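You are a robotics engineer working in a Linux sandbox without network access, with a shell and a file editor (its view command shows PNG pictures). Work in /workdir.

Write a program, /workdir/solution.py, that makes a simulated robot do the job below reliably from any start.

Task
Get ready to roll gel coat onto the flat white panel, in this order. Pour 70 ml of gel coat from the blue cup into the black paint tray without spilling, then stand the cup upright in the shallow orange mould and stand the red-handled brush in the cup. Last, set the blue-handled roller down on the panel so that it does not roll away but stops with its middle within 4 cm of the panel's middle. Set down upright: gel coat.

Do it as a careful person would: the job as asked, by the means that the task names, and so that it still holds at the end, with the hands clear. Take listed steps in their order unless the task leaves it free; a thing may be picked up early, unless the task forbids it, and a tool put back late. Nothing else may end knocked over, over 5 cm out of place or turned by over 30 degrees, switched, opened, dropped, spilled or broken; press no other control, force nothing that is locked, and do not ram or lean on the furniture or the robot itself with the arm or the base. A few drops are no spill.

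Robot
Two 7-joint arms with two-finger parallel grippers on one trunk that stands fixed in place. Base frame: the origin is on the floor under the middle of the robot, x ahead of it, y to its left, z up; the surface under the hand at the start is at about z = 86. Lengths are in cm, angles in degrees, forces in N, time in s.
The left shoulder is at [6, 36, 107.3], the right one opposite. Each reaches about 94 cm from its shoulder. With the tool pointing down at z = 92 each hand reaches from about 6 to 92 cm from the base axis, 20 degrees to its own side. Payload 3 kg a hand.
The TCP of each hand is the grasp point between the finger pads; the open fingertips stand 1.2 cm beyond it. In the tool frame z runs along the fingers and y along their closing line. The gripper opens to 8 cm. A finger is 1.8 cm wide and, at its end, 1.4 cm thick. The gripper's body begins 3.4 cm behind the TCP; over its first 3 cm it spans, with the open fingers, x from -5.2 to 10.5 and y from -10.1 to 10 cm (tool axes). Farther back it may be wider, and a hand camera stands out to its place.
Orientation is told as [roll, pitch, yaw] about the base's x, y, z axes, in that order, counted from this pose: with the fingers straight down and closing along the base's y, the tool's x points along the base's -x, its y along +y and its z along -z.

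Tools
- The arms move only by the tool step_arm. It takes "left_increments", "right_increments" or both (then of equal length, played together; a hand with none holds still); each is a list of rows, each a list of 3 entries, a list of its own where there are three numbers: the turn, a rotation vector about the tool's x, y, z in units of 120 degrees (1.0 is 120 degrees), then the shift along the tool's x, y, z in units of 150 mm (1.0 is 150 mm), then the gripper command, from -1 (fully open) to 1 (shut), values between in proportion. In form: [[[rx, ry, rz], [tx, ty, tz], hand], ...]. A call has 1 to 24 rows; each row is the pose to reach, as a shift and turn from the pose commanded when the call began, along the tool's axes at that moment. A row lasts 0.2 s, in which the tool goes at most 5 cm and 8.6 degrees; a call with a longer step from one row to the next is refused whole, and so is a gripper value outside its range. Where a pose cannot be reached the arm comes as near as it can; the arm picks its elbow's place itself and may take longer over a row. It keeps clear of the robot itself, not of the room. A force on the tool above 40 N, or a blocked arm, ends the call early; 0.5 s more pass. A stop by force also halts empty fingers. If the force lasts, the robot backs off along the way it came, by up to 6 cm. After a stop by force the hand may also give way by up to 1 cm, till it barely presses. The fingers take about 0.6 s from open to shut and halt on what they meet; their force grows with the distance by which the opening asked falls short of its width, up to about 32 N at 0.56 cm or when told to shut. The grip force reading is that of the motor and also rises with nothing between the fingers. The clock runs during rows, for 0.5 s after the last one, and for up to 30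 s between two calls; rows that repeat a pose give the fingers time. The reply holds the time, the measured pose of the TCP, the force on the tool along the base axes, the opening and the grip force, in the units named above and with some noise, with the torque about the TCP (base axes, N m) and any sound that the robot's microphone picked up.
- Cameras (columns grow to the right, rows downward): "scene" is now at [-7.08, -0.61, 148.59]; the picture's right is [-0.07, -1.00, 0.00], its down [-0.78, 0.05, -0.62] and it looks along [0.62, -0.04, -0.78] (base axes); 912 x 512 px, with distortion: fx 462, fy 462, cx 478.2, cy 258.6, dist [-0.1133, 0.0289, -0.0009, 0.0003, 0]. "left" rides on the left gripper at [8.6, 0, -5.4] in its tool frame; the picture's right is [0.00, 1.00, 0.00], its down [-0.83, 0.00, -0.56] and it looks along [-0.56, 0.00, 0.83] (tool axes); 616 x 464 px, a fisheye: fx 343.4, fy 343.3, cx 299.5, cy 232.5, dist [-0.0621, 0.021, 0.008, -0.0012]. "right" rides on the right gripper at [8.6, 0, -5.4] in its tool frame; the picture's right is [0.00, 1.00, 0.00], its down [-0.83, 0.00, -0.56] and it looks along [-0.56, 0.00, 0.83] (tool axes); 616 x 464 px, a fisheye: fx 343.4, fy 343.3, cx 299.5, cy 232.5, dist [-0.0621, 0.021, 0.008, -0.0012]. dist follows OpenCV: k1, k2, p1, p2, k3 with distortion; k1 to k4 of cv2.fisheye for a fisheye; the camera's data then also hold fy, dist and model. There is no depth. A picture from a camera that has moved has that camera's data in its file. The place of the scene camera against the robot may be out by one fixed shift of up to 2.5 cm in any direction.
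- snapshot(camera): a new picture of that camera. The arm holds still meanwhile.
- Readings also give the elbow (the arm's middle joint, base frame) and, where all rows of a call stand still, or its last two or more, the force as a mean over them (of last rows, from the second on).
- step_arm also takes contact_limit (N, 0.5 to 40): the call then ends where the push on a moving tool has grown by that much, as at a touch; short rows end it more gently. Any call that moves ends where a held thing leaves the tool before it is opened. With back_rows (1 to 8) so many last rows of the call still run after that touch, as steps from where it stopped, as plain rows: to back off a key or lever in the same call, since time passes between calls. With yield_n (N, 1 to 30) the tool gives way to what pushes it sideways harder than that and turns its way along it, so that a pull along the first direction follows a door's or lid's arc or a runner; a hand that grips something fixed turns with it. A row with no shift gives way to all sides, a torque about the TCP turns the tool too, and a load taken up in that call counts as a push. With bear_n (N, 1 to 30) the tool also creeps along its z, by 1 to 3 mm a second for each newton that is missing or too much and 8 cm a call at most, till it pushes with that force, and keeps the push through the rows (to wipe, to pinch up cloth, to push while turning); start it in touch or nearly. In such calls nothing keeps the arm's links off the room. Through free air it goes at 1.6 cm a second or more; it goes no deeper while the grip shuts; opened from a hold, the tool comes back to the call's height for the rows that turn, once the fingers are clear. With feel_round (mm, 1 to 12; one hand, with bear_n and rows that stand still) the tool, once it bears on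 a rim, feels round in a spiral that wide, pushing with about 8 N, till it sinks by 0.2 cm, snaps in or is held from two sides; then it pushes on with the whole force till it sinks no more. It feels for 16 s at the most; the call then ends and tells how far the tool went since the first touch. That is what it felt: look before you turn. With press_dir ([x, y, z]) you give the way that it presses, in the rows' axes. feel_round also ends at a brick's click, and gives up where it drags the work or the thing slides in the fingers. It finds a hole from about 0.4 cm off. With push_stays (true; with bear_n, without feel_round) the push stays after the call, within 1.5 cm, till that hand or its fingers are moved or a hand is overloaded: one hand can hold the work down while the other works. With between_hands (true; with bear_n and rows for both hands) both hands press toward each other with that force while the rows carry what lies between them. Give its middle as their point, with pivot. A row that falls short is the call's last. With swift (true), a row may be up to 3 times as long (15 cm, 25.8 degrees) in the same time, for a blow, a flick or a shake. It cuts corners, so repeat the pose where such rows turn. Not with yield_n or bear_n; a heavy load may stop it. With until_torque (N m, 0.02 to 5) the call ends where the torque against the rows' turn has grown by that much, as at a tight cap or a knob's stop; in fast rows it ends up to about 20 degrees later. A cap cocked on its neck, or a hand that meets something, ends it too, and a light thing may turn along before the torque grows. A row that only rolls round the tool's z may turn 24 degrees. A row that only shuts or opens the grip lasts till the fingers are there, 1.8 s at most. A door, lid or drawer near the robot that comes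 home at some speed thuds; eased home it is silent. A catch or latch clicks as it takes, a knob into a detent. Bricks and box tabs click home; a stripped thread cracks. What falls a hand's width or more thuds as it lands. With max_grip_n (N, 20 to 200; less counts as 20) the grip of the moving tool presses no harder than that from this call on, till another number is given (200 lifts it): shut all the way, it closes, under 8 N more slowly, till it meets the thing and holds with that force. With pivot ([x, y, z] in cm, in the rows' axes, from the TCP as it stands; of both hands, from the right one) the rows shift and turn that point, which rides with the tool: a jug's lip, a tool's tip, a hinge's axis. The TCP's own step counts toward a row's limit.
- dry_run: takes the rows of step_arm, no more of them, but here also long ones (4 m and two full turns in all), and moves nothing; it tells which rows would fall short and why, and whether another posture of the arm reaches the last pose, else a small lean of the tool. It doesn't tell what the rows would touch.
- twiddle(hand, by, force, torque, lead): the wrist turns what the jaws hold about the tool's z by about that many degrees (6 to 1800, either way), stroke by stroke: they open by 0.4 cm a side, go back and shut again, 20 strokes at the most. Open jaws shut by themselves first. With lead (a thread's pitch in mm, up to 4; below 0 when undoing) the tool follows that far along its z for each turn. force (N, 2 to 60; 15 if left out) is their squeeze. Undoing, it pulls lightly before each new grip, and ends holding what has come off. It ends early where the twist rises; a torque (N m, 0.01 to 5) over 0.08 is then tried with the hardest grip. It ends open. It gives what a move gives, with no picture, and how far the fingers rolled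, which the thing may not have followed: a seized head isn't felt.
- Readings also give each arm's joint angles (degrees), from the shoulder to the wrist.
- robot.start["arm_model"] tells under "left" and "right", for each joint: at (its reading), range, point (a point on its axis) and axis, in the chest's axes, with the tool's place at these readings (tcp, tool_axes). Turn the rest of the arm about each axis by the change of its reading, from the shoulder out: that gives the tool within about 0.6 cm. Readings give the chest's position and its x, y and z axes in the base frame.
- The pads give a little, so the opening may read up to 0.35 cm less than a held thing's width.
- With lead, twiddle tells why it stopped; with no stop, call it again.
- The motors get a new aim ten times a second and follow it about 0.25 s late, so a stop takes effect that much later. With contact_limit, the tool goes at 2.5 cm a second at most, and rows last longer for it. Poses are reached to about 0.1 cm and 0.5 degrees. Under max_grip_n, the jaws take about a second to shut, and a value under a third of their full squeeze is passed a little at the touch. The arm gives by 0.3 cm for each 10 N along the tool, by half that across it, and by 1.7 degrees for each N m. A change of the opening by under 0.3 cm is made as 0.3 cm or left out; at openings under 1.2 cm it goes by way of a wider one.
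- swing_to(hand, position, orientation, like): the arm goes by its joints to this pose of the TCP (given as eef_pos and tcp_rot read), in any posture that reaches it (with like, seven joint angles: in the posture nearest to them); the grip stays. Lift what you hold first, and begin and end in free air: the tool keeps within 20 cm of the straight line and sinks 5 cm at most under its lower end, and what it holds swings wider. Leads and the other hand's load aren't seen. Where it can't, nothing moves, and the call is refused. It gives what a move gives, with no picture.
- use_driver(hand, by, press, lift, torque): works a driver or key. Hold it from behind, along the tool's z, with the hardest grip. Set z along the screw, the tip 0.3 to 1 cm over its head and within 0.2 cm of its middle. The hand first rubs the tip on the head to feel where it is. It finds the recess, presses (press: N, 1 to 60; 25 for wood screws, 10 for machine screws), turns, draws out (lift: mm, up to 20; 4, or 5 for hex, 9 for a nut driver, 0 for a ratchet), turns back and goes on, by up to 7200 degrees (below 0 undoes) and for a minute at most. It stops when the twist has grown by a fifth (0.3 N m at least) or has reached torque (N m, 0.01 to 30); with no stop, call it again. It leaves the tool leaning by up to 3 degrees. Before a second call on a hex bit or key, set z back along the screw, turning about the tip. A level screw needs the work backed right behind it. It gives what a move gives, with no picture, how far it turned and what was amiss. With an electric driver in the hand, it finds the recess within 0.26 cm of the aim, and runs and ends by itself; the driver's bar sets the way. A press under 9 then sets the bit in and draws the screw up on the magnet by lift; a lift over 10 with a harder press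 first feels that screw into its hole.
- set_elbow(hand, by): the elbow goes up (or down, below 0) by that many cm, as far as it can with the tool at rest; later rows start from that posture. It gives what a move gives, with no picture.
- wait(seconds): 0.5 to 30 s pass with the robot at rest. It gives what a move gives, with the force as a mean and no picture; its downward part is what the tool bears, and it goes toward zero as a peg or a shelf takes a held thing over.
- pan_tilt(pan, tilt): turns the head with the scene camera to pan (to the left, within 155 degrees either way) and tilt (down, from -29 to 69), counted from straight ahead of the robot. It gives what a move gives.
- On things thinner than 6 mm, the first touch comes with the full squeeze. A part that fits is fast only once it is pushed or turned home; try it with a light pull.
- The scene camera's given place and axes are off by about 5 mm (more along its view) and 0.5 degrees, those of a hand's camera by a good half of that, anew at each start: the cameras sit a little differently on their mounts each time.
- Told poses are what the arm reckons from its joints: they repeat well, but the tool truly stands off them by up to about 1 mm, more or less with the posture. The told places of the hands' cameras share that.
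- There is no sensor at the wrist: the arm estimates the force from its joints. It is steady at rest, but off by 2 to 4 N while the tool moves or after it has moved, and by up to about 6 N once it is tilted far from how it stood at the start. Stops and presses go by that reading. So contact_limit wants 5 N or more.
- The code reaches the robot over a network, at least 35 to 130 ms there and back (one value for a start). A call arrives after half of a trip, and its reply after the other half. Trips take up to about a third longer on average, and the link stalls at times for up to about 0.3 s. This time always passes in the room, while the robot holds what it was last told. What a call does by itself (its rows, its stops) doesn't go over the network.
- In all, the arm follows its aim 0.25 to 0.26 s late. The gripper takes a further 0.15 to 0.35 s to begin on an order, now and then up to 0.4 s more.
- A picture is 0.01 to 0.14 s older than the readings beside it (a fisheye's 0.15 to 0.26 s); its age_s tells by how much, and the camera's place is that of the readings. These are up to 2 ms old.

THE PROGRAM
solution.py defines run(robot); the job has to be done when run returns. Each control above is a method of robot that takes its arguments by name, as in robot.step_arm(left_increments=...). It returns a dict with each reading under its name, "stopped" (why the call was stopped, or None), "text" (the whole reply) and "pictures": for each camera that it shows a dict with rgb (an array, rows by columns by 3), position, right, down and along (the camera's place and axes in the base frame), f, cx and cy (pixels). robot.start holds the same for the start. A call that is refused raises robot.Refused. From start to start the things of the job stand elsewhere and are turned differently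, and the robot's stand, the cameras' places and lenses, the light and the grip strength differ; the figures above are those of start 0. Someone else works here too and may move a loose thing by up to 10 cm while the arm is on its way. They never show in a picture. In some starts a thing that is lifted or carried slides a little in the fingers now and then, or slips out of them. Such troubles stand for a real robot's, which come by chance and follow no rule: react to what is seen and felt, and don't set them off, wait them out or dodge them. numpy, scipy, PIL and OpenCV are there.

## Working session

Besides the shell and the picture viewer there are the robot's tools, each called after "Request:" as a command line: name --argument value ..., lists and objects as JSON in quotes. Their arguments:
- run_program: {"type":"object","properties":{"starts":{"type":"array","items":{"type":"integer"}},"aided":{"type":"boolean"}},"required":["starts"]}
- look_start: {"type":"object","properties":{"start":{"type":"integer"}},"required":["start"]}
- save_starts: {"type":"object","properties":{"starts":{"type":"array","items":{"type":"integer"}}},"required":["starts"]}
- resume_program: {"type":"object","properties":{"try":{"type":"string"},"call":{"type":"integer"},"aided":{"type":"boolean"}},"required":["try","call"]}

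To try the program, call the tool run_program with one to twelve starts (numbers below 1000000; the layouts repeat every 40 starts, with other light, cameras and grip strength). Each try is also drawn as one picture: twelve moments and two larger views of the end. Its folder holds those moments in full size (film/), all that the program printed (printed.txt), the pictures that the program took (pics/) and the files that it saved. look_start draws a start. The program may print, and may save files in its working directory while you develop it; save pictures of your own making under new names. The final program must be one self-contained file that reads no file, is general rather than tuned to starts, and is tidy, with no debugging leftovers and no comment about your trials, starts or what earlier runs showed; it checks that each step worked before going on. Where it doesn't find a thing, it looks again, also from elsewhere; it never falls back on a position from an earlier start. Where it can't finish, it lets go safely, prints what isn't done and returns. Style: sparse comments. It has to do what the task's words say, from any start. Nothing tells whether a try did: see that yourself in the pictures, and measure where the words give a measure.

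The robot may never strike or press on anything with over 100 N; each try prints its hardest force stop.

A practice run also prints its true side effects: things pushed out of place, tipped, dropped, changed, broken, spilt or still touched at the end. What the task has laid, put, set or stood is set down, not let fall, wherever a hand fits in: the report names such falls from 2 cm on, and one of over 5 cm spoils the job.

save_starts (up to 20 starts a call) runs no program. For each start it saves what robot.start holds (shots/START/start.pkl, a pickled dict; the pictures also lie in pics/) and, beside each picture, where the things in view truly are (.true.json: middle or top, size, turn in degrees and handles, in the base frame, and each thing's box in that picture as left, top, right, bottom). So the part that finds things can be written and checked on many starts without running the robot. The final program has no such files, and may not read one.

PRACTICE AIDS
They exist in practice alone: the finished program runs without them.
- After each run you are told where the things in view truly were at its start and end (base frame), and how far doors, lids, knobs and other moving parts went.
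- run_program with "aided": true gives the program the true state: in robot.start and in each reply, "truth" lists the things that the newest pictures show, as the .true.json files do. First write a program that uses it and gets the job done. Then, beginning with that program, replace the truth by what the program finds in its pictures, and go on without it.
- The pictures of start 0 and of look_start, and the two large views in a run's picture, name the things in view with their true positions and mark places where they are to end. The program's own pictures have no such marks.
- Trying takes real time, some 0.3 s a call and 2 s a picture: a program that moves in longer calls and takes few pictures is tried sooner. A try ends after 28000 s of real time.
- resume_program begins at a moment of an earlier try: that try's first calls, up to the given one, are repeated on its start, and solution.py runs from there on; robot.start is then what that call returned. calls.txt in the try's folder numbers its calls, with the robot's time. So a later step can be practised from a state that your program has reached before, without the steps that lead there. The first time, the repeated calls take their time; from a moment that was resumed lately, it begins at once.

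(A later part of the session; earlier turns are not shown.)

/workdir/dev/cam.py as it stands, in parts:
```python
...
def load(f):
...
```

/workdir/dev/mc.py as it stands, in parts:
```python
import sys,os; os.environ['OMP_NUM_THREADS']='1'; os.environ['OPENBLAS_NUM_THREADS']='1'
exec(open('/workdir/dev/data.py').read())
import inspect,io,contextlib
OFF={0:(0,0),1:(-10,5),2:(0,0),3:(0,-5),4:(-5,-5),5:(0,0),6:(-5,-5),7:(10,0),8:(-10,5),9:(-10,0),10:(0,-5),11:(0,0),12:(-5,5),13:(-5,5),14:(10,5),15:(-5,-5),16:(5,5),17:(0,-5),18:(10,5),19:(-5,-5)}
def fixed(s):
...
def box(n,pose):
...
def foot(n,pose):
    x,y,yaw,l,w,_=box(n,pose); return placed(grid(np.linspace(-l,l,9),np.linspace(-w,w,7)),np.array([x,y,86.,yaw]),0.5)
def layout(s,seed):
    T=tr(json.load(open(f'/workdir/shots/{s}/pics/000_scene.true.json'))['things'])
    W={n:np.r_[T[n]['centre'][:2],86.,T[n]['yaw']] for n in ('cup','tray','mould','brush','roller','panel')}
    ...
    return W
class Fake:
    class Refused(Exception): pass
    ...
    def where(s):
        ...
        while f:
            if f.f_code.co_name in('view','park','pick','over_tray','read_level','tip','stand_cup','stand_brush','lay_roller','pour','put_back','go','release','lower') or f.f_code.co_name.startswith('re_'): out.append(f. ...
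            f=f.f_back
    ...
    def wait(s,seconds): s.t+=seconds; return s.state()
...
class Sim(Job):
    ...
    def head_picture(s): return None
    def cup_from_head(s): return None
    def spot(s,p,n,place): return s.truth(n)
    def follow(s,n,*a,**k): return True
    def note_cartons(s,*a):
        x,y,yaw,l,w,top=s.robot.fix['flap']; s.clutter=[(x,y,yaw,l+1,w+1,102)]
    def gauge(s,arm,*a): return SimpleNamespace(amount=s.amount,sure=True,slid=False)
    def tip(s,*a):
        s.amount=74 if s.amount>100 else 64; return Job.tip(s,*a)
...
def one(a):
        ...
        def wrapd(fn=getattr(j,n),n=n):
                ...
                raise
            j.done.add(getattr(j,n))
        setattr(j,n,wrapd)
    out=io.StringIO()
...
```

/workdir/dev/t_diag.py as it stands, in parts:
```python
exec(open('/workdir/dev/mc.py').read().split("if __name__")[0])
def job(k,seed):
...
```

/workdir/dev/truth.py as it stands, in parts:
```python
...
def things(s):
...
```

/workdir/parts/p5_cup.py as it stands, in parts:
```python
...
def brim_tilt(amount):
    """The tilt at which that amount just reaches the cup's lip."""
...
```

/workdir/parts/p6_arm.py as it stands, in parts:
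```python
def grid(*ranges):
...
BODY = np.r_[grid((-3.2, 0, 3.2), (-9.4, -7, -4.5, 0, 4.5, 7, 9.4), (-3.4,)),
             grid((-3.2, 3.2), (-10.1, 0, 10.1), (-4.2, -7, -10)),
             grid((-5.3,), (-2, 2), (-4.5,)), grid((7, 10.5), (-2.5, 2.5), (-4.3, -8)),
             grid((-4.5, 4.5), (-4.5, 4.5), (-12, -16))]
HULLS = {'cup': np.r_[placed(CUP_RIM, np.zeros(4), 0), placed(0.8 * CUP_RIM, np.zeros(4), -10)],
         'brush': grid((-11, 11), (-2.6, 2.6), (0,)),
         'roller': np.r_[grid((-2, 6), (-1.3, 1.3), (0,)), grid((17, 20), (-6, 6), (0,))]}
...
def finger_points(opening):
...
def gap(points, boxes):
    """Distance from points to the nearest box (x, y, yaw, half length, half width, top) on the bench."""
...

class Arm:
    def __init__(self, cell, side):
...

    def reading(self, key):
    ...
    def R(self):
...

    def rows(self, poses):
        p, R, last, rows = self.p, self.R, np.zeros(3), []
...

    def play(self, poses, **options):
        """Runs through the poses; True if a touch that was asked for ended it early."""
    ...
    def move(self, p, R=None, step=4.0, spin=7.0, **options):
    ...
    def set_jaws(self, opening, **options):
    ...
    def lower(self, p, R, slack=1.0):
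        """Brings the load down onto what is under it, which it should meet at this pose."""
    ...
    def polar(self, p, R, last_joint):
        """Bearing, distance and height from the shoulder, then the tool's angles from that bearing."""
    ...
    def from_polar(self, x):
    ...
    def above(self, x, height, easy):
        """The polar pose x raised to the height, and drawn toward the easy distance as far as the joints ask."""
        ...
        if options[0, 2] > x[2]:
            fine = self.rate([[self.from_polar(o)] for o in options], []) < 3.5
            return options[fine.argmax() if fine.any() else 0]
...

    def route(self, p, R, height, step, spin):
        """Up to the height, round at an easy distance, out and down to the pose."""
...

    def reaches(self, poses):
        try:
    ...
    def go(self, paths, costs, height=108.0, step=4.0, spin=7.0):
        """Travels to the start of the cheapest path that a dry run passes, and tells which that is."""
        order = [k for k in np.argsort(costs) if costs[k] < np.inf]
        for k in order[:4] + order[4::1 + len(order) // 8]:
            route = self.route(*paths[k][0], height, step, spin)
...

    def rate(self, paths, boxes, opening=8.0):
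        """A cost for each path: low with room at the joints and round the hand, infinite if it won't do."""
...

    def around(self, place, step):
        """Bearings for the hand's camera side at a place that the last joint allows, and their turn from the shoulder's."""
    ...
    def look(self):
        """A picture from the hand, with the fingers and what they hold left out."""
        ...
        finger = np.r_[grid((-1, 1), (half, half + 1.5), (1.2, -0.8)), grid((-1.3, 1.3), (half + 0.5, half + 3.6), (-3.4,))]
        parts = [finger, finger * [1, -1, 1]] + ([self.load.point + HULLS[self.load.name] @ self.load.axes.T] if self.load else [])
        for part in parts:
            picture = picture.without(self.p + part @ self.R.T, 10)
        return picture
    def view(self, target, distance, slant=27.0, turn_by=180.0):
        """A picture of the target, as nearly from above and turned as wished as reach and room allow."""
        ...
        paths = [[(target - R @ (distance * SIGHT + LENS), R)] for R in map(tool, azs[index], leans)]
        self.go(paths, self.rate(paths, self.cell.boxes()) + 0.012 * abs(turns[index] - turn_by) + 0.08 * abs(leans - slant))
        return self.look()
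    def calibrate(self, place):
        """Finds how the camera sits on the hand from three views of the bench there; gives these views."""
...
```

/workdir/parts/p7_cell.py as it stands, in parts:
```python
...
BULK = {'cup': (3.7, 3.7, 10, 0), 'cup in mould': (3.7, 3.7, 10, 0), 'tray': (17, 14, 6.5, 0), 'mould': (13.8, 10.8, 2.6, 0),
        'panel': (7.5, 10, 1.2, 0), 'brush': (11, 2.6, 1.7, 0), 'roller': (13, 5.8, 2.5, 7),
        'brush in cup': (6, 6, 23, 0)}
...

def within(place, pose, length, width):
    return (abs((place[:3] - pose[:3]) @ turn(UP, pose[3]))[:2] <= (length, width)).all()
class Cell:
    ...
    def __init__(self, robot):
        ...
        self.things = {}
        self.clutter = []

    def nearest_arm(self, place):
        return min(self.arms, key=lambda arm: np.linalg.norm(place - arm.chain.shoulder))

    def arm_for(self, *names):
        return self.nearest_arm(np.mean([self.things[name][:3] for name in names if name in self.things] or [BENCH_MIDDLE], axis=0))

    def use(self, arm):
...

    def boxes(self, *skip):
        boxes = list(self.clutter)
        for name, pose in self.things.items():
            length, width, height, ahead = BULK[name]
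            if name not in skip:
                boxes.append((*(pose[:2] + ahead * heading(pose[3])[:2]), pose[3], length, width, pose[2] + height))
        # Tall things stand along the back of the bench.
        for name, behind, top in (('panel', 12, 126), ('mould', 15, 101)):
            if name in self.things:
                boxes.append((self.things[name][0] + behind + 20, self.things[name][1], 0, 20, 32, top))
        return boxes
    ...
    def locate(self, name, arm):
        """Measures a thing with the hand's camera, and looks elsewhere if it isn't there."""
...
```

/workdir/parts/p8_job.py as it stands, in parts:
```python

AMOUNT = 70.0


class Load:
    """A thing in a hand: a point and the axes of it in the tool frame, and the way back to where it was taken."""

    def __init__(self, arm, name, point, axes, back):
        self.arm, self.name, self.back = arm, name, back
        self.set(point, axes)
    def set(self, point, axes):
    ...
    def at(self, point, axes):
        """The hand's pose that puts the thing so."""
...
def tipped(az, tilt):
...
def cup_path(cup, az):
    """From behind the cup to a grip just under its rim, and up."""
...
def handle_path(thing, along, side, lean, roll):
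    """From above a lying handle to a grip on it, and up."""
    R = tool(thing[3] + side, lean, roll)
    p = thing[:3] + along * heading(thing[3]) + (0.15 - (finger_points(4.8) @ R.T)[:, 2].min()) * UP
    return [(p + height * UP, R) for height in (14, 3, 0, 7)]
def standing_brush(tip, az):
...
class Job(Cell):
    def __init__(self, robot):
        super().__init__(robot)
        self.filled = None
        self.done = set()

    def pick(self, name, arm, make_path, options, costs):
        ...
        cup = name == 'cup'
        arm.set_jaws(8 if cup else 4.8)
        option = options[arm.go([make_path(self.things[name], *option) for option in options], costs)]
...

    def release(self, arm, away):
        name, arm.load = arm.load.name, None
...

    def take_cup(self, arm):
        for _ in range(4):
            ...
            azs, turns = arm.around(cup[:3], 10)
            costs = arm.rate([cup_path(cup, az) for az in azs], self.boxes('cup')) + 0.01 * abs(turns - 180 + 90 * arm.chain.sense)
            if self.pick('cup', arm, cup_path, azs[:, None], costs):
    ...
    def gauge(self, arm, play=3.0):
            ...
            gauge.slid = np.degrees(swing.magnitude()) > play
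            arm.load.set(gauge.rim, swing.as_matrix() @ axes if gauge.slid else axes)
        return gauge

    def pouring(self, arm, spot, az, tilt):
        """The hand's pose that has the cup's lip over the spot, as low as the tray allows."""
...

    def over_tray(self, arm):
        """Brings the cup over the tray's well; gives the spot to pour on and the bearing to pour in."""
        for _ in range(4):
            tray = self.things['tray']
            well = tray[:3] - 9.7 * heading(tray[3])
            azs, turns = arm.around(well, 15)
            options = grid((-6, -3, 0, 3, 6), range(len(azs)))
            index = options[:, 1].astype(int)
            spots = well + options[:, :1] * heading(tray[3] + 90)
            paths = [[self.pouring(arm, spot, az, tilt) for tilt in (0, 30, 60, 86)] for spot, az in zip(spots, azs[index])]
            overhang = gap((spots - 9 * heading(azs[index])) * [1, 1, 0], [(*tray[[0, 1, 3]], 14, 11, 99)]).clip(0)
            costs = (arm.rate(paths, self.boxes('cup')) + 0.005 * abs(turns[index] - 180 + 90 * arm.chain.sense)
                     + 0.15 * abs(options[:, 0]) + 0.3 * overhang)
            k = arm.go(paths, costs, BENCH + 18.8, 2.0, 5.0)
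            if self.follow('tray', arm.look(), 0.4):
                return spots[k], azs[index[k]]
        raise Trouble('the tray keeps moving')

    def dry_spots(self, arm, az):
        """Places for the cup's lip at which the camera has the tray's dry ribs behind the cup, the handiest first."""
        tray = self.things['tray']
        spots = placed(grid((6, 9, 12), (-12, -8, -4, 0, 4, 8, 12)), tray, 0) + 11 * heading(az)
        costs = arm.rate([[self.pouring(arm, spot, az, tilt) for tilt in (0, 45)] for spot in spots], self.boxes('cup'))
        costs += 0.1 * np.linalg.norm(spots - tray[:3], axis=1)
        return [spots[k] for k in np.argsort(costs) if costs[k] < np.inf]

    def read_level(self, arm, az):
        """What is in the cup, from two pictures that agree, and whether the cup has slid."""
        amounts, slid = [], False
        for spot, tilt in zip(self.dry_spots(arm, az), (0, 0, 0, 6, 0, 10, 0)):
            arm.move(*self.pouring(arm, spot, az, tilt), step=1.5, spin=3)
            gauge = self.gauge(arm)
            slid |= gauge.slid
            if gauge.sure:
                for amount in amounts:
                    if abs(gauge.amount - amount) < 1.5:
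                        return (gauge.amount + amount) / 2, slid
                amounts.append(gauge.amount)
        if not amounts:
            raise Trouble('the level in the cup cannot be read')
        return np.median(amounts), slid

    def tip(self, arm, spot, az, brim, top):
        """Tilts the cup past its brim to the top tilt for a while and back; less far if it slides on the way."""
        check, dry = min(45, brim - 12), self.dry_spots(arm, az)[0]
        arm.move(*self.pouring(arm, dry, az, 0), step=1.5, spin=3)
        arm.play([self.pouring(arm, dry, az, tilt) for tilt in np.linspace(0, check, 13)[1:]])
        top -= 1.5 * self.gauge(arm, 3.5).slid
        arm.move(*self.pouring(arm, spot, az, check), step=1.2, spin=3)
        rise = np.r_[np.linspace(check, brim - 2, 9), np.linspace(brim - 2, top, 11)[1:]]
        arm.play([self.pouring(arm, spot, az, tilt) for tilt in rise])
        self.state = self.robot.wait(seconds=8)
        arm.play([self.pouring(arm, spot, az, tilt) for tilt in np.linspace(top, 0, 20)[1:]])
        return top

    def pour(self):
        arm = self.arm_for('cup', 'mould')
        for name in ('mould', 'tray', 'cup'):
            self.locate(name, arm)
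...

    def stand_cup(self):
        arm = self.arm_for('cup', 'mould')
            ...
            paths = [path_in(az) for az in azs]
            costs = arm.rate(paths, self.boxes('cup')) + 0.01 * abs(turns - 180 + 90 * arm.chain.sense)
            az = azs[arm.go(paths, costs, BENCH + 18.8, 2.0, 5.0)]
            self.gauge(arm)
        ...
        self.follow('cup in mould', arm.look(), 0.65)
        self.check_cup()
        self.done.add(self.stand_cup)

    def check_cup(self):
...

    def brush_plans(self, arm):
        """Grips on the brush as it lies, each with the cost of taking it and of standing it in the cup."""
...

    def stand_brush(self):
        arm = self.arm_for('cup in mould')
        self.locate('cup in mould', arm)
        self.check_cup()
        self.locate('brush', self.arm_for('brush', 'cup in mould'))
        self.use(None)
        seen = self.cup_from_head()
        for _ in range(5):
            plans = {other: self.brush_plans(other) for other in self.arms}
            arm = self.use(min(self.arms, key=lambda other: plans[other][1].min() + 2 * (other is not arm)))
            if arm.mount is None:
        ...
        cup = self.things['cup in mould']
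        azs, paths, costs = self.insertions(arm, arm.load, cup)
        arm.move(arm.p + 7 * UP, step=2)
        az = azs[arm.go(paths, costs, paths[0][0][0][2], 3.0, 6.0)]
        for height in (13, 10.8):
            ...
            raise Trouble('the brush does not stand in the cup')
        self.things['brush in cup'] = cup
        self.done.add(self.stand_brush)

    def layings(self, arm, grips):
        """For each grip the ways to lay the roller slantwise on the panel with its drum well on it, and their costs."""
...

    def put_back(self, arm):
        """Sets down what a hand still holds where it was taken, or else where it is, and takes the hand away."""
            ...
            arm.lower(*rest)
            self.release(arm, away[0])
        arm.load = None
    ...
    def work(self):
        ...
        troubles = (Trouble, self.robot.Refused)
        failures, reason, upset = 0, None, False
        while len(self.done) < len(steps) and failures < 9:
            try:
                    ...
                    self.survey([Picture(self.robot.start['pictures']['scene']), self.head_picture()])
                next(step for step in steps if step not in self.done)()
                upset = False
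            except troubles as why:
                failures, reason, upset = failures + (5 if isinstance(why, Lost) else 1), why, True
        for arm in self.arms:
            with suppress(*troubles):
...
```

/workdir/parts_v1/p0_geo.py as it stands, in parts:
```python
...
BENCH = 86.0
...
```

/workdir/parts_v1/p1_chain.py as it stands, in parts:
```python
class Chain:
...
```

```bash
cd /workdir; python - <<'EOF'
import sys; sys.path.insert(0,'/workdir/dev'); from ed import sub
sub('p6_arm.py',
"fine = self.rate([[self.from_polar(o)] for o in options], []) < 3.5","fine = self.strain([[self.from_polar(o)] for o in options])[0] < 3.4",
("    def route(self","    def reaches"),'''    def along(self, stations, step, spin):
        poses = []
        for s, t in zip(stations, stations[1:]):
            d = t - s
            length = np.linalg.norm([np.radians(d[0]) * max(s[1], t[1]), d[1], d[2]])
            n = int(np.ceil(max(length / step, (abs(d[0] + d[3]) + np.hypot(d[4], d[5])) / spin) - 1e-3))
            poses += [self.from_polar(s + d * k / n) for k in range(1, n + 1)]
        return poses or [self.from_polar(stations[-1])]

    def route(self, p, R, height, step, spin):
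        """Up to the height, round at a distance that is easy and clear, out and down to the pose."""
        q = self.chain.posture(p, R)
        a, b = self.polar(self.p, self.R, self.reading('joint angles')[6]), self.polar(p, R, q[6])
        middle, hull = np.clip((a[1] + b[1]) / 2, 50, 58), np.r_[BODY, self.held_points()]
        up, down = self.above(a, height, middle), self.above(b, height, middle)
        detours = [[np.r_[end[0], easy, end[2:]] for end in (up, down)] for easy in (middle, 50, 45)]
        for detour in [[]] * int(abs(a - b)[3:].max() < 30) + detours:
            poses = self.along([a, up, *detour, down, b], step, spin)
            room = gap(np.array([place + hull @ axes.T for place, axes in poses]), self.cell.obstacles()).min(1)
            if room.min() > min(2, room[0], room[-1]) - 0.5:
                break
        return poses

''',
"        order = [k for k in np.argsort(costs) if costs[k] < np.inf]\n","        order = [k for k in np.argsort(costs + self.cell.whim(len(costs))) if costs[k] < np.inf]\n",
("    def rate(self","    def around"),'''    def strain(self, paths):
        """For each path a cost that grows as a joint nears its end, infinite out of reach; and where the forearm goes."""
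        P, A = split(paths)
        q, cost, forearm = self.chain.seed(P[:, 0], A[:, 0]), 0, []
        for k in range(P.shape[1]):
            q, miss = self.chain.solve(q, P[:, k], A[:, k], 10 if k else 25)
            margin = self.chain.margin(q)
            cost = np.maximum(cost, np.where((miss < 0.15) & (margin > 2), 30 / (margin + 1), np.inf))
            forearm.append(self.chain.forward(q)[2][:, 3:5])
        return cost, np.concatenate(forearm, 1)

    def rate(self, paths, *handled, opening=8.0):
        """A cost for each path: low with room at the joints and round the hand, infinite if it won't do."""
        (cost, forearm), (P, A) = self.strain(paths), split(paths)
        body, tips = ((P[:, :, None] + points @ A.swapaxes(2, 3)).reshape(len(P), -1, 3) for points in (BODY, finger_points(opening)))
        room, leeway = (np.minimum(gap(np.concatenate([body, tips], 1), boxes).min(1), gap(forearm, boxes).min(1) - 7)
                        for boxes in (self.cell.boxes(*handled), self.cell.obstacles()))
        room = np.min([room, body[..., 2].min(1) - BENCH, forearm[..., 2].min(1) - BENCH - 9], 0)
        cost += np.maximum(2 / room.clip(0.3), 2 / leeway.clip(1) + 2 * (1 - leeway).clip(0))
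        return np.where((room > 0.3) & (leeway > -7), cost, np.inf)

''',
"self.rate(paths, self.cell.boxes())","self.rate(paths)",
'''        parts = [finger, finger * [1, -1, 1]] + ([self.load.point + HULLS[self.load.name] @ self.load.axes.T] if self.load else [])
        for part in parts:
''','''        for part in (finger, finger * [1, -1, 1], self.held_points())[:3 if self.load else 2]:
''',
'''    def rows(self''','''    def held_points(self):
        return self.load.point + HULLS[self.load.name] @ self.load.axes.T if self.load else np.zeros((0, 3))

    def rows(self''',
'''class Arm:''','''def split(paths):
    return (np.array([[pose[part] for pose in path] for path in paths]) for part in (0, 1))


class Arm:''')
sub('p7_cell.py',
"        self.clutter = []\n","        self.clutter = []\n        self.failures, self.random = 0, np.random.default_rng(1)\n\n    def whim(self, count):\n        \"\"\"Added to costs, so that a new attempt goes about it differently.\"\"\"\n        return 0.5 * self.failures * self.random.random(count)\n",
("    def boxes(self","    def note_cartons"),'''    def boxes(self, *skip):
        return [box(name, pose) for name, pose in self.things.items() if name not in skip]

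    def obstacles(self):
        """Room that is best kept out of: cartons, and the back of the bench with its tall things."""
        back = [(self.things[name][0] + behind + 20, self.things[name][1], 0, 20, half, top)
                for name, behind, half, top in (('panel', 12, 38, 126), ('mould', 15, 28, 101)) if name in self.things]
        return back + self.clutter

''',
"def within(",'''def box(name, pose):
    length, width, height, ahead = BULK[name]
    return (*(pose[:2] + ahead * heading(pose[3])[:2]), pose[3], length, width, pose[2] + height)


def footprint(name, pose):
    length, width, _, ahead = BULK[name]
    return placed(grid(ahead + np.linspace(-length, length, 7), (-width, 0, width)), pose, 0.5)


def within(''')
s=open('/workdir/parts/p8_job.py').read()
sub('p8_job.py',
"AMOUNT = 70.0\n",'''AMOUNT = 70.0
# The gel is thick and stops running some degrees of tilt past the brim; till that lead is measured, a low one is taken.
LOW_LEAD = 1.6
# Grips on a lying handle: how far along it, the hand's turn from it, its lean and its roll.
BRUSH_GRIPS = grid((-3.8,), (0,), (12, 20, 25, 30, 38), (0,))
ROLLER_GRIPS = grid((3.6, 1), (0, 180), (-15, 0, 15, 30), (0, -10, 10))
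JAWS = 4.6
''',
"finger_points(4.8) @ R.T","finger_points(JAWS) @ R.T",
"        self.filled = None\n","        self.filled, self.lead = None, LOW_LEAD\n",
"arm.set_jaws(8 if cup else 4.8)","arm.set_jaws(8 if cup else JAWS)",
("    def release(self","    def take_cup"),'''    def release(self, arm, away, opening=8.0):
        arm.load = None
        arm.set_jaws(opening)
        arm.move(away, step=1)

''',
"arm.rate([cup_path(cup, az) for az in azs], self.boxes('cup'))","arm.rate([cup_path(cup, az) for az in azs], 'cup')",
'''            arm.load.set(gauge.rim, swing.as_matrix() @ axes if gauge.slid else axes)
''','''            arm.load.set(gauge.rim, swing.as_matrix() @ axes if gauge.slid else axes)
        if gauge.slid:
            self.lead = LOW_LEAD
''',
("    def over_tray","    def dry_spots"),'''    def over_tray(self, arm):
        """Brings the cup over the tray, if it can over its well; gives the spot to pour on and the bearing to pour in."""
        for _ in range(4):
            tray = self.things['tray']
            azs, turns = arm.around(tray[:3], 15)
            options = grid((-9.7, -3, 4), (-6, -3, 0, 3, 6), range(len(azs)))
            spots, index = placed(options[:, :2], tray, 0), options[:, 2].astype(int)
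            paths = [[self.pouring(arm, spot, az, tilt) for tilt in (0, 30, 60, 86)] for spot, az in zip(spots, azs[index])]
            overhang = gap(spots - 9 * heading(azs[index]), [(*tray[[0, 1, 3]], 14, 11, 99)]).clip(0)
            costs = (arm.rate(paths, 'cup') + 0.005 * abs(turns[index] - 180 + 90 * arm.chain.sense)
                     + abs(options[:, :2] - [-9.7, 0]) @ [0.8, 0.15] + 0.3 * overhang)
            k = arm.go(paths, costs, BENCH + 18.8, 2.0, 5.0)
            if self.follow('tray', arm.look(), 0.4):
                return spots[k], azs[index[k]]
        raise Trouble('the tray keeps moving')

''',
("    def dry_spots","    def stand_cup"),'''    def dry_spots(self, arm, az):
        """Places for the cup's lip at which the camera has the tray's dry ribs behind the cup, the handiest first."""
        tray = self.things['tray']
        spots = placed(grid((6, 9, 12), range(-16, 17, 4)), tray, 0) + 11 * heading(az)
        paths = [[self.pouring(arm, spot, az, tilt) for tilt in (0, 45)] for spot in spots]
        costs = arm.rate(paths, 'cup') + 0.1 * np.linalg.norm(spots - tray[:3], axis=1)
        return (spots[k] for k in np.argsort(costs) if costs[k] < np.inf and arm.reaches(paths[k]))

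    def read_level(self, arm, az):
        """What is in the cup, from two pictures that agree, and whether the cup has slid."""
        amounts, slid = [], False
        for spot, tilt in zip(self.dry_spots(arm, az), (0, 0, 0, 6, 0, 10, 0)):
            arm.move(*self.pouring(arm, spot, az, tilt), step=1.5, spin=3)
            gauge = self.gauge(arm)
            slid |= gauge.slid
            if gauge.sure:
                for amount in amounts:
                    if abs(gauge.amount - amount) < 1.5:
                        return (gauge.amount + amount) / 2, slid
                amounts.append(gauge.amount)
        if not amounts:
            raise Trouble('the level in the cup cannot be read')
        return np.median(amounts), slid

    def tip(self, arm, spot, az, amount, keep):
        """Tilts the cup till it should hold no more than it is to keep, and back; gives the greatest tilt."""
        brim = brim_tilt(amount)
        check, dry = min(45, brim - 12), next(self.dry_spots(arm, az), spot)
        arm.move(*self.pouring(arm, dry, az, 0), step=1.5, spin=3)
        arm.play([self.pouring(arm, dry, az, tilt) for tilt in np.linspace(0, check, 13)[1:]])
        self.gauge(arm, 3.5)
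        arm.move(*self.pouring(arm, spot, az, check), step=1.2, spin=3)
        top = brim_tilt(keep) + self.lead
        rise = np.r_[np.linspace(check, brim - 2, 10), np.linspace(brim - 2, top, 11)[1:]]
        arm.play([self.pouring(arm, spot, az, tilt) for tilt in rise])
        self.state = self.robot.wait(seconds=8)
        arm.play([self.pouring(arm, spot, az, tilt) for tilt in np.linspace(top, 0, 20)[1:]])
        return top

    def pour(self):
        arm = self.arm_for('cup', 'mould')
        for name in ('mould', 'tray', 'cup'):
            self.locate(name, arm)
        self.take_cup(arm)
        spot, az = self.over_tray(arm)
        amount, _ = self.read_level(arm, az)
        self.filled = self.filled or amount
        keep = self.filled - AMOUNT
        for _ in range(8):
            if amount < keep + 2:
                return
            top = self.tip(arm, spot, az, amount, keep)
            before, (amount, slid) = amount, self.read_level(arm, az)
            if not slid:
                self.lead = min(top - brim_tilt(amount), self.lead + 3) + (0.25 if amount < before - 1 else 0.5)
        raise Trouble(f'only {self.filled - amount:.0f} ml came out')

''',
"arm.rate(paths, self.boxes('cup')) + 0.01","arm.rate(paths, 'cup') + 0.01",
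"        self.check_cup()\n        self.done.add(self.stand_cup)\n","        self.check_cup()\n",
("    def brush_plans","    def cup_from_head"),'''    def grip_costs(self, name, poses, grips):
        """By arm, pose of the thing and grip: the cost of taking it or laying it down so."""
        paths = [handle_path(pose, *grip) for pose in poses for grip in grips]
        return np.array([arm.rate(paths, name, 'panel', opening=JAWS).reshape(len(poses), -1) for arm in self.arms])

    def pick_handle(self, name, grips, costs):
        """Picks with the arm whose costs are lowest; gives that arm, or None if the thing had been moved."""
        arm = self.use(self.arms[(costs.min(1) + [arm.mount is None for arm in self.arms] + self.whim(2)).argmin()])
        if arm.mount is None:
            arm.calibrate(self.things[name])
        return arm if self.pick(name, arm, handle_path, grips, costs[self.arms.index(arm)]) else None

    def take_handle(self, name, grips, onward):
        """Takes the brush or the roller, given what each arm and grip will cost afterwards."""
        shifted = False
        for _ in range(6):
            costs = self.grip_costs(name, [self.things[name]], grips)[:, 0] + onward
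            if costs.min() > 11 - self.failures and not shifted:
                shifted = self.shift(name, grips, onward, costs.min())
            elif arm := self.pick_handle(name, grips, costs):
                return arm
        raise Trouble(f'the {name} keeps moving')

    def shift(self, name, grips, onward, limit):
        """Lays a thing that lies awkwardly in a handier place nearby, if there is one; False if it had been moved meanwhile."""
        pose, boxes = self.things[name], self.boxes(name) + self.obstacles()
        places = pose + grid((0, 5, 10, 15), np.sign(pose[1]) * np.array([6, -2, -10, -18]), (0,), range(-135, 181, 45))
        spans = np.array([footprint(name, place) for place in places])
        places = np.r_[[pose], places[(gap(spans, boxes).min(1) > 2) & (spans[..., 0].min(1) > pose[0] - 3)]]
        any_grips = grid(grips[:1, 0], (0, 180), (-20, 0, 20, 38), (0,))
        first = self.grip_costs(name, places, any_grips)
        later = (self.grip_costs(name, places, grips) + onward[:, None]).min((0, 2))
        later[later > limit - 3] = np.inf
        costs = first[:, 0] + (first + later[:, None]).min(1)
        if costs.min() > 2 * limit + 3 or costs.min() == np.inf:
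            return True
        arm = self.pick_handle(name, any_grips, costs)
        if arm:
            k, rest = self.carry(arm, places, later)
            self.lay(arm, rest, places[k])
        return bool(arm)

    def carry(self, arm, places, costs):
        """Brings the held brush or roller over the best of the places; gives which, and the hand's pose there."""
        rests = [arm.load.at(place[:3] + UP, tipped(place[3], 0)) for place in places]
        paths = [[(p + 11 * UP, R), (p, R)] for p, R in rests]
        k = arm.go(paths, arm.rate(paths, arm.load.name, 'panel', opening=JAWS) + costs, BENCH + 19, 3.0, 5.0)
        return k, rests[k]

    def lay(self, arm, rest, place):
        """Sets the held brush or roller down and sees where it comes to rest; gives that picture."""
        name = arm.load.name
        self.things[name] = place
        arm.lower(*rest, 0.5)
        self.release(arm, arm.p + 9 * UP, JAWS)
        self.state = self.robot.wait(seconds=3)
        return self.locate(name, arm)[-1]

    def insertions(self, arm, grip, cup):
        """Bearings from which the hand may stand the brush in the cup, with their paths and costs."""
        azs, turns = arm.around(cup[:3], 15)
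        paths = [[grip.at(*standing_brush(cup[:3] + height * UP, az)) for height in (13, 0.3)] for az in azs]
        for path, az in zip(paths, azs):
            path.append((path[1][0] + 7 * heading(az) + 2 * UP, path[1][1]))
        return azs, paths, arm.rate(paths, 'brush', 'cup in mould') + 0.008 * abs(turns - 180)

''',
("    def stand_brush","        azs, paths, costs = self.insertions"),'''    def stand_brush(self):
        self.locate('cup in mould', self.arm_for('cup in mould'))
        self.check_cup()
        self.locate('brush', self.arm_for('brush'))
        self.use(None)
        cup, seen = self.things['cup in mould'], self.cup_from_head()
        hands = [SimpleNamespace(p=p, R=R) for p, R in (handle_path(np.zeros(4), *grip)[2] for grip in BRUSH_GRIPS)]
        onward = [[self.insertions(arm, Load(hand, 'brush', UP, np.eye(3), None), cup)[2].min() for hand in hands] for arm in self.arms]
        arm = self.take_handle('brush', BRUSH_GRIPS, onward + 0.1 * abs(BRUSH_GRIPS[:, 2] - 25))
''',
"        arm.move(arm.p + 7 * UP, step=2)\n        az = azs","        az = azs",
"        self.things['brush in cup'] = cup\n        self.done.add(self.stand_brush)\n","        self.things['brush in cup'] = cup\n",
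("    def layings","    def put_back"),'''    def lays(self):
        """Poses of the roller slantwise on the panel with its drum well on it."""
        panel = self.things['panel']
        yaws = panel[3] + 90 + np.array([35, -35, 145, -145, 20, -20, 160, -160])
        return np.c_[panel[:3] - 9 * heading(yaws) + 1.2 * UP, yaws], np.repeat([0.0, 1.5], 4)

    def lay_roller(self):
        arm = self.arm_for('roller')
        pictures = self.locate('roller', arm)
        if len(pictures) < 2:
            pictures.append(arm.view(self.things['roller'][:3], 40, 0))
        self.note_cartons(pictures, self.things['roller'])
        self.locate('panel', self.arm_for('roller', 'panel'))
        places, costs = self.lays()
        onward = (self.grip_costs('roller', places, ROLLER_GRIPS) + costs[:, None]).min(1)
        arm = self.take_handle('roller', ROLLER_GRIPS, onward + abs(ROLLER_GRIPS - [3.6, 0, 15, 0]) @ [0.5, 0.003, 0.03, 0.15])
        for _ in range(4):
            places, costs = self.lays()
            k, rest = self.carry(arm, places, costs)
            if self.follow('panel', arm.look(), 0.3):
                break
        else:
            raise Trouble('the panel keeps moving')
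        self.follow('panel', self.lay(arm, rest, places[k]), 0.3)
        roller, panel = self.things['roller'], self.things['panel']
        if np.linalg.norm((roller[:3] + 7 * heading(roller[3]) - panel[:3])[:2]) > 3.2:
            raise Trouble('the roller lies too far from the middle of the panel')

''',
"self.release(arm, away[0])","self.release(arm, away[0], 8 if load.name == 'cup' else JAWS)",
"failures, reason, upset = 0, None, False\n        while len(self.done) < len(steps) and failures < 9:","reason, upset = None, False\n        while len(self.done) < len(steps) and self.failures < 9:",
"                next(step for step in steps if step not in self.done)()\n","                step = next(step for step in steps if step not in self.done)\n                step()\n                self.done.add(step)\n",
"                failures, reason, upset = failures + (5 if isinstance(why, Lost) else 1), why, True\n","                self.failures += 5 if isinstance(why, Lost) else 1\n                reason, upset = why, True\n")
sub('/workdir/dev/mc.py',"            j.done.add(getattr(j,n))\n","",
"def layout(s,seed):","def layout(s,seed):\n    if seed>=100: return disturbed(s,seed)",
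"class Fake:",'''def disturbed(s,seed):
    W=layout(s,0); rng=np.random.default_rng(seed*100+s)
    for n in ('cup','brush','roller'):
        for _ in range(40):
            new=W[n]+np.r_[rng.uniform(4,10)*heading(rng.uniform(0,360)),rng.uniform(-20,20)]; pts=foot(n,new)
            if gap(pts,[box(k,v) for k,v in W.items() if k!=n]+list(fixed(s).values())).min()>(2.5 if n=='cup' else 1.5) and pts[:,0].mean()>27+OFF[s][0]: W[n]=new; break
    return W
class Fake:''',
"'release','lower') or","'release','lower','shift') or",
"    def tip(s,*a):","    def lay(s,*a):\n        if 'shift' in s.robot.where(): s.robot.near['shift',a[0].load.name]=a[0].side\n        return Job.lay(s,*a)\n    def tip(s,*a):")
EOF
grep -n "^def box\|^def foot" dev/mc.py; dev/build.sh; time python dev/mc.py "[(0,3),(1,1),(1,6),(2,6),(4,2),(4,3),(7,1),(7,2),(8,2),(9,3),(12,3),(12,6),(13,4),(15,2),(15,3),(15,5),(17,2),(17,4),(17,5),(18,6)]" 2>&1 | cut -c1-420
```

```text
9:def box(n,pose):
11:def foot(n,pose):
1409 solution.py
 1/1 ok   t=344  {('body', 'flap'): (-0.7, 'pick<shift<lay_roller'), ('body', 'roller'): (-0.6, 'pick<shift<lay_roller'), ('shift', 'roller'): 'right'} 
 2/6 ok   t=318  {('shift', 'brush'): 'left'} 
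 4/2 ok   t=311  {('load', 'fan'): (0.2, 'go<lay_roller')} 
 4/3 ok   t=306  {('load', 'carton'): (-0.4, 'go<lay_roller')} 
 7/2 FAIL t=214 ['stand_brush: the left arm has no way there @stand_brush>take_handle>pick_handle>pick>go', 'stand_brush: the left arm has no way there @stand_brush>take_handle>pick_handle>pick>go']  []
      cu(55,17,105) tr(55,-13,170) mo(66,47,87) br(51,42,85) ro(45,-39,4) pa(85,-23,84)
 8/2 ok   t=372  {('shift', 'brush'): 'right'} 
 9/3 FAIL t=230 ['stand_brush: the left arm has no way there @stand_brush>take_handle>pick_handle>pick>go', 'stand_brush: the left arm has no way there @stand_brush>take_handle>pick_handle>pick>go']  []
      cu(39,10,-5) tr(34,-13,-93) mo(57,28,-86) br(39,37,-119) ro(41,-46,29) pa(62,-18,-13)
12/3 ok   t=369  {('shift', 'brush'): 'right', ('load', 'fan'): (-0.1, 'go<lay_roller')} 
15/2 FAIL t=302 ['stand_brush: the right arm fell short @stand_brush>go>play', 'stand_brush: the left arm has no way there @stand_brush>take_handle>pick_handle>pick>go'] {('body', 'mould'): (-0.3, 'put_back')} ['dry short 4/20 [ 54.  55.  46.  26. -34. 127.  10.] go<stand_brush', 'short 2.4 [ 54.  55.  46.  26. -34. 127.  10.] go<stand_brush']
      cu(56,-0,-177) tr(45,-18,-7) mo(54,24,180) br(32,24,-116) ro(70,-55,-174) pa(73,-33,-12)
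15/3 ok   t=296  {('body', 'fan'): (-1.9, 'go<view<lay_roller')} 
15/5 ok   t=292  {('body', 'fan'): (-0.5, 'pick<lay_roller'), ('body', 'flap'): (-1.4, 'pick<lay_roller')} 
17/4 ok   t=490 ['pour: the level in the cup cannot be read @pour>read_level', 'stand_cup: the right arm has no way there @stand_cup>take_cup>pick>go']  ['dry short 0/2 [ 58.  72.  59.  23. -89. 116. -74.] read_level<pour', 'dry short 0/2 [ 58.  72.  62.  23. -90. 117. -74.] read_level<pour']
      cu(77,0,-146) tr(45,-19,104) mo(60,30,-166) br(36,20,-93) ro(36,-63,32) pa(75,-20,-96)
18/6 ok   t=292  {('load', 'fan'): (-0.3, 'go<lay_roller')} 1
17 of 20
real	1m45.228s
user	3m20.220s
sys	0m0.970s
```

```bash
cd /workdir && ls -la . parts dev && wc -l parts/* && cat dev/build.sh
```

```text
.:
total 116
drwxr-xr-x 11 agent agent  4096 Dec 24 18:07 .
drwxr-xr-x 22 root  root   4096 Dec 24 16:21 ..
drwxr-xr-x  2 agent agent  4096 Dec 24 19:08 __pycache__
drwxr-xr-x  2 agent agent  4096 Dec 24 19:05 dev
drwxr-xr-x  2 agent agent  4096 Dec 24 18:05 parts
drwxr-xr-x  2 agent agent  4096 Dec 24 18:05 parts_old
drwxr-xr-x  2 agent agent  4096 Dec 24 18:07 parts_v1
drwxr-xr-x  2 agent agent  4096 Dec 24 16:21 pics
drwxr-xr-x 26 agent agent  4096 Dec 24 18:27 runs
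drwxr-xr-x 22 agent agent  4096 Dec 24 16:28 shots
-rw-r--r--  1 agent agent 70031 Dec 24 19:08 solution.py
drwxr-xr-x  3 agent agent  4096 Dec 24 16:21 start0

dev:
total 19548
drwxr-xr-x  2 agent agent    4096 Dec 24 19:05 .
drwxr-xr-x 11 agent agent    4096 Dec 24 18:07 ..
-rw-r--r--  1 agent agent 2356093 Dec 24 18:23 a.png
-rw-r--r--  1 agent agent   12303 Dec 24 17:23 aided.py
-rw-r--r--  1 agent agent   25014 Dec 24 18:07 aided_solution.py
-rw-r--r--  1 agent agent    2320 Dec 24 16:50 base.py
-rwxr-xr-x  1 agent agent     229 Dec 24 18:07 build.sh
-rw-r--r--  1 agent agent    2715 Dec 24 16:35 calib.py
-rw-r--r--  1 agent agent    2640 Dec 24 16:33 cam.py
-rw-r--r--  1 agent agent     493 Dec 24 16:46 cupgeo.py
-rw-r--r--  1 agent agent    2712 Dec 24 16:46 cupgeo2.py
-rw-r--r--  1 agent agent 2432615 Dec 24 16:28 cups.png
-rw-r--r--  1 agent agent    2495 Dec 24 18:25 data.py
-rw-r--r--  1 agent agent     292 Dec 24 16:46 e0.pkl
-rw-r--r--  1 agent agent    1261 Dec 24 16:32 e1.py
-rw-r--r--  1 agent agent    2286 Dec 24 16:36 e2.py
-rw-r--r--  1 agent agent    2479 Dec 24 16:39 e3.py
-rw-r--r--  1 agent agent    1156 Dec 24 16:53 e4.py
-rw-r--r--  1 agent agent    1992 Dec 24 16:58 e5.py
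-rw-r--r--  1 agent agent     301 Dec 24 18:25 ed.py
-rw-r--r--  1 agent agent     938 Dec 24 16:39 kin.py
-rw-r--r--  1 agent agent    4514 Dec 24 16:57 level.py
-rw-r--r--  1 agent agent    5212 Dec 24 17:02 level2.py
-rw-r--r--  1 agent agent    9725 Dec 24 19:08 mc.py
-rw-r--r--  1 agent agent    1582 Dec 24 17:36 mounts.pkl
-rw-r--r--  1 agent agent 4461017 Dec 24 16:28 s0.png
-rw-r--r--  1 agent agent 4443387 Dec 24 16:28 s1.png
-rw-r--r--  1 agent agent 4496573 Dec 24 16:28 s2.png
-rw-r--r--  1 agent agent 1549225 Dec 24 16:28 s3.png
-rw-r--r--  1 agent agent     626 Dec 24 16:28 sheet.py
-rw-r--r--  1 agent agent     440 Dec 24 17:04 show.py
-rw-r--r--  1 agent agent     515 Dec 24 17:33 show2.py
-rw-r--r--  1 agent agent     572 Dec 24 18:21 show3.py
-rwxr-xr-x  1 agent agent     382 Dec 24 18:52 sum.sh
-rw-r--r--  1 agent agent     594 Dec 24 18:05 t_bic.py
-rw-r--r--  1 agent agent     896 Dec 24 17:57 t_bm.py
-rw-r--r--  1 agent agent     864 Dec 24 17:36 t_cal.py
-rw-r--r--  1 agent agent    1695 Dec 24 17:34 t_col.py
-rw-r--r--  1 agent agent     830 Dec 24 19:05 t_diag.py
-rw-r--r--  1 agent agent    1260 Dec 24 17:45 t_find.py
-rw-r--r--  1 agent agent     756 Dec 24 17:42 t_fp.py
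-rw-r--r--  1 agent agent     905 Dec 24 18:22 t_g2.py
-rw-r--r--  1 agent agent     870 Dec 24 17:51 t_gauge.py
-rw-r--r--  1 agent agent    1390 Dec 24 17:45 t_hand.py
-rw-r--r--  1 agent agent    1294 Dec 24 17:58 t_held.py
-rw-r--r--  1 agent agent    1097 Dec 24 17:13 t_ik.py
-rw-r--r--  1 agent agent     335 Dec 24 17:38 t_lay.py
-rw-r--r--  1 agent agent    1068 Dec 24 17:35 t_ortho.py
-rw-r--r--  1 agent agent    1283 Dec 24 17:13 t_plan.py
-rw-r--r--  1 agent agent    1470 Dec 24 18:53 t_r1.py
-rw-r--r--  1 agent agent     528 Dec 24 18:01 t_tilt.py
-rw-r--r--  1 agent agent    1859 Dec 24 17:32 t_track.py
-rw-r--r--  1 agent agent     981 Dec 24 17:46 t_tray.py
-rw-r--r--  1 agent agent     812 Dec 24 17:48 t_unwrap.py
-rw-r--r--  1 agent agent     766 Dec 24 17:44 t_view.py
-rw-r--r--  1 agent agent    5099 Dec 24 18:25 tail.py
-rw-r--r--  1 agent agent     404 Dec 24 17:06 truth.py

parts:
total 88
drwxr-xr-x  2 agent agent  4096 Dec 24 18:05 .
drwxr-xr-x 11 agent agent  4096 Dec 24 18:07 ..
-rw-r--r--  1 agent agent  1350 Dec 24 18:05 p0_geo.py
-rw-r--r--  1 agent agent  2698 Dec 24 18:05 p1_chain.py
-rw-r--r--  1 agent agent  7123 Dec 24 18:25 p3_cam.py
-rw-r--r--  1 agent agent  7457 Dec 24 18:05 p4_find.py
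-rw-r--r--  1 agent agent  6177 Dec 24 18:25 p5_cup.py
-rw-r--r--  1 agent agent 12519 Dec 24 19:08 p6_arm.py
-rw-r--r--  1 agent agent  7067 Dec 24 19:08 p7_cell.py
-rw-r--r--  1 agent agent 20541 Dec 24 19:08 p8_job.py
   59 parts/p0_geo.py
   53 parts/p1_chain.py
  129 parts/p3_cam.py
  132 parts/p4_find.py
  119 parts/p5_cup.py
  242 parts/p6_arm.py
  143 parts/p7_cell.py
  415 parts/p8_job.py
 1292 total
#!/bin/bash
cd /workdir
cat parts/{p0_geo,p1_chain,p3_cam,p4_find,p5_cup,p6_arm,p7_cell,p8_job}.py > solution.py
if [ "$1" != clean ]; then cat dev/tail.py >> solution.py; fi
python -m py_compile solution.py && wc -l solution.py
```

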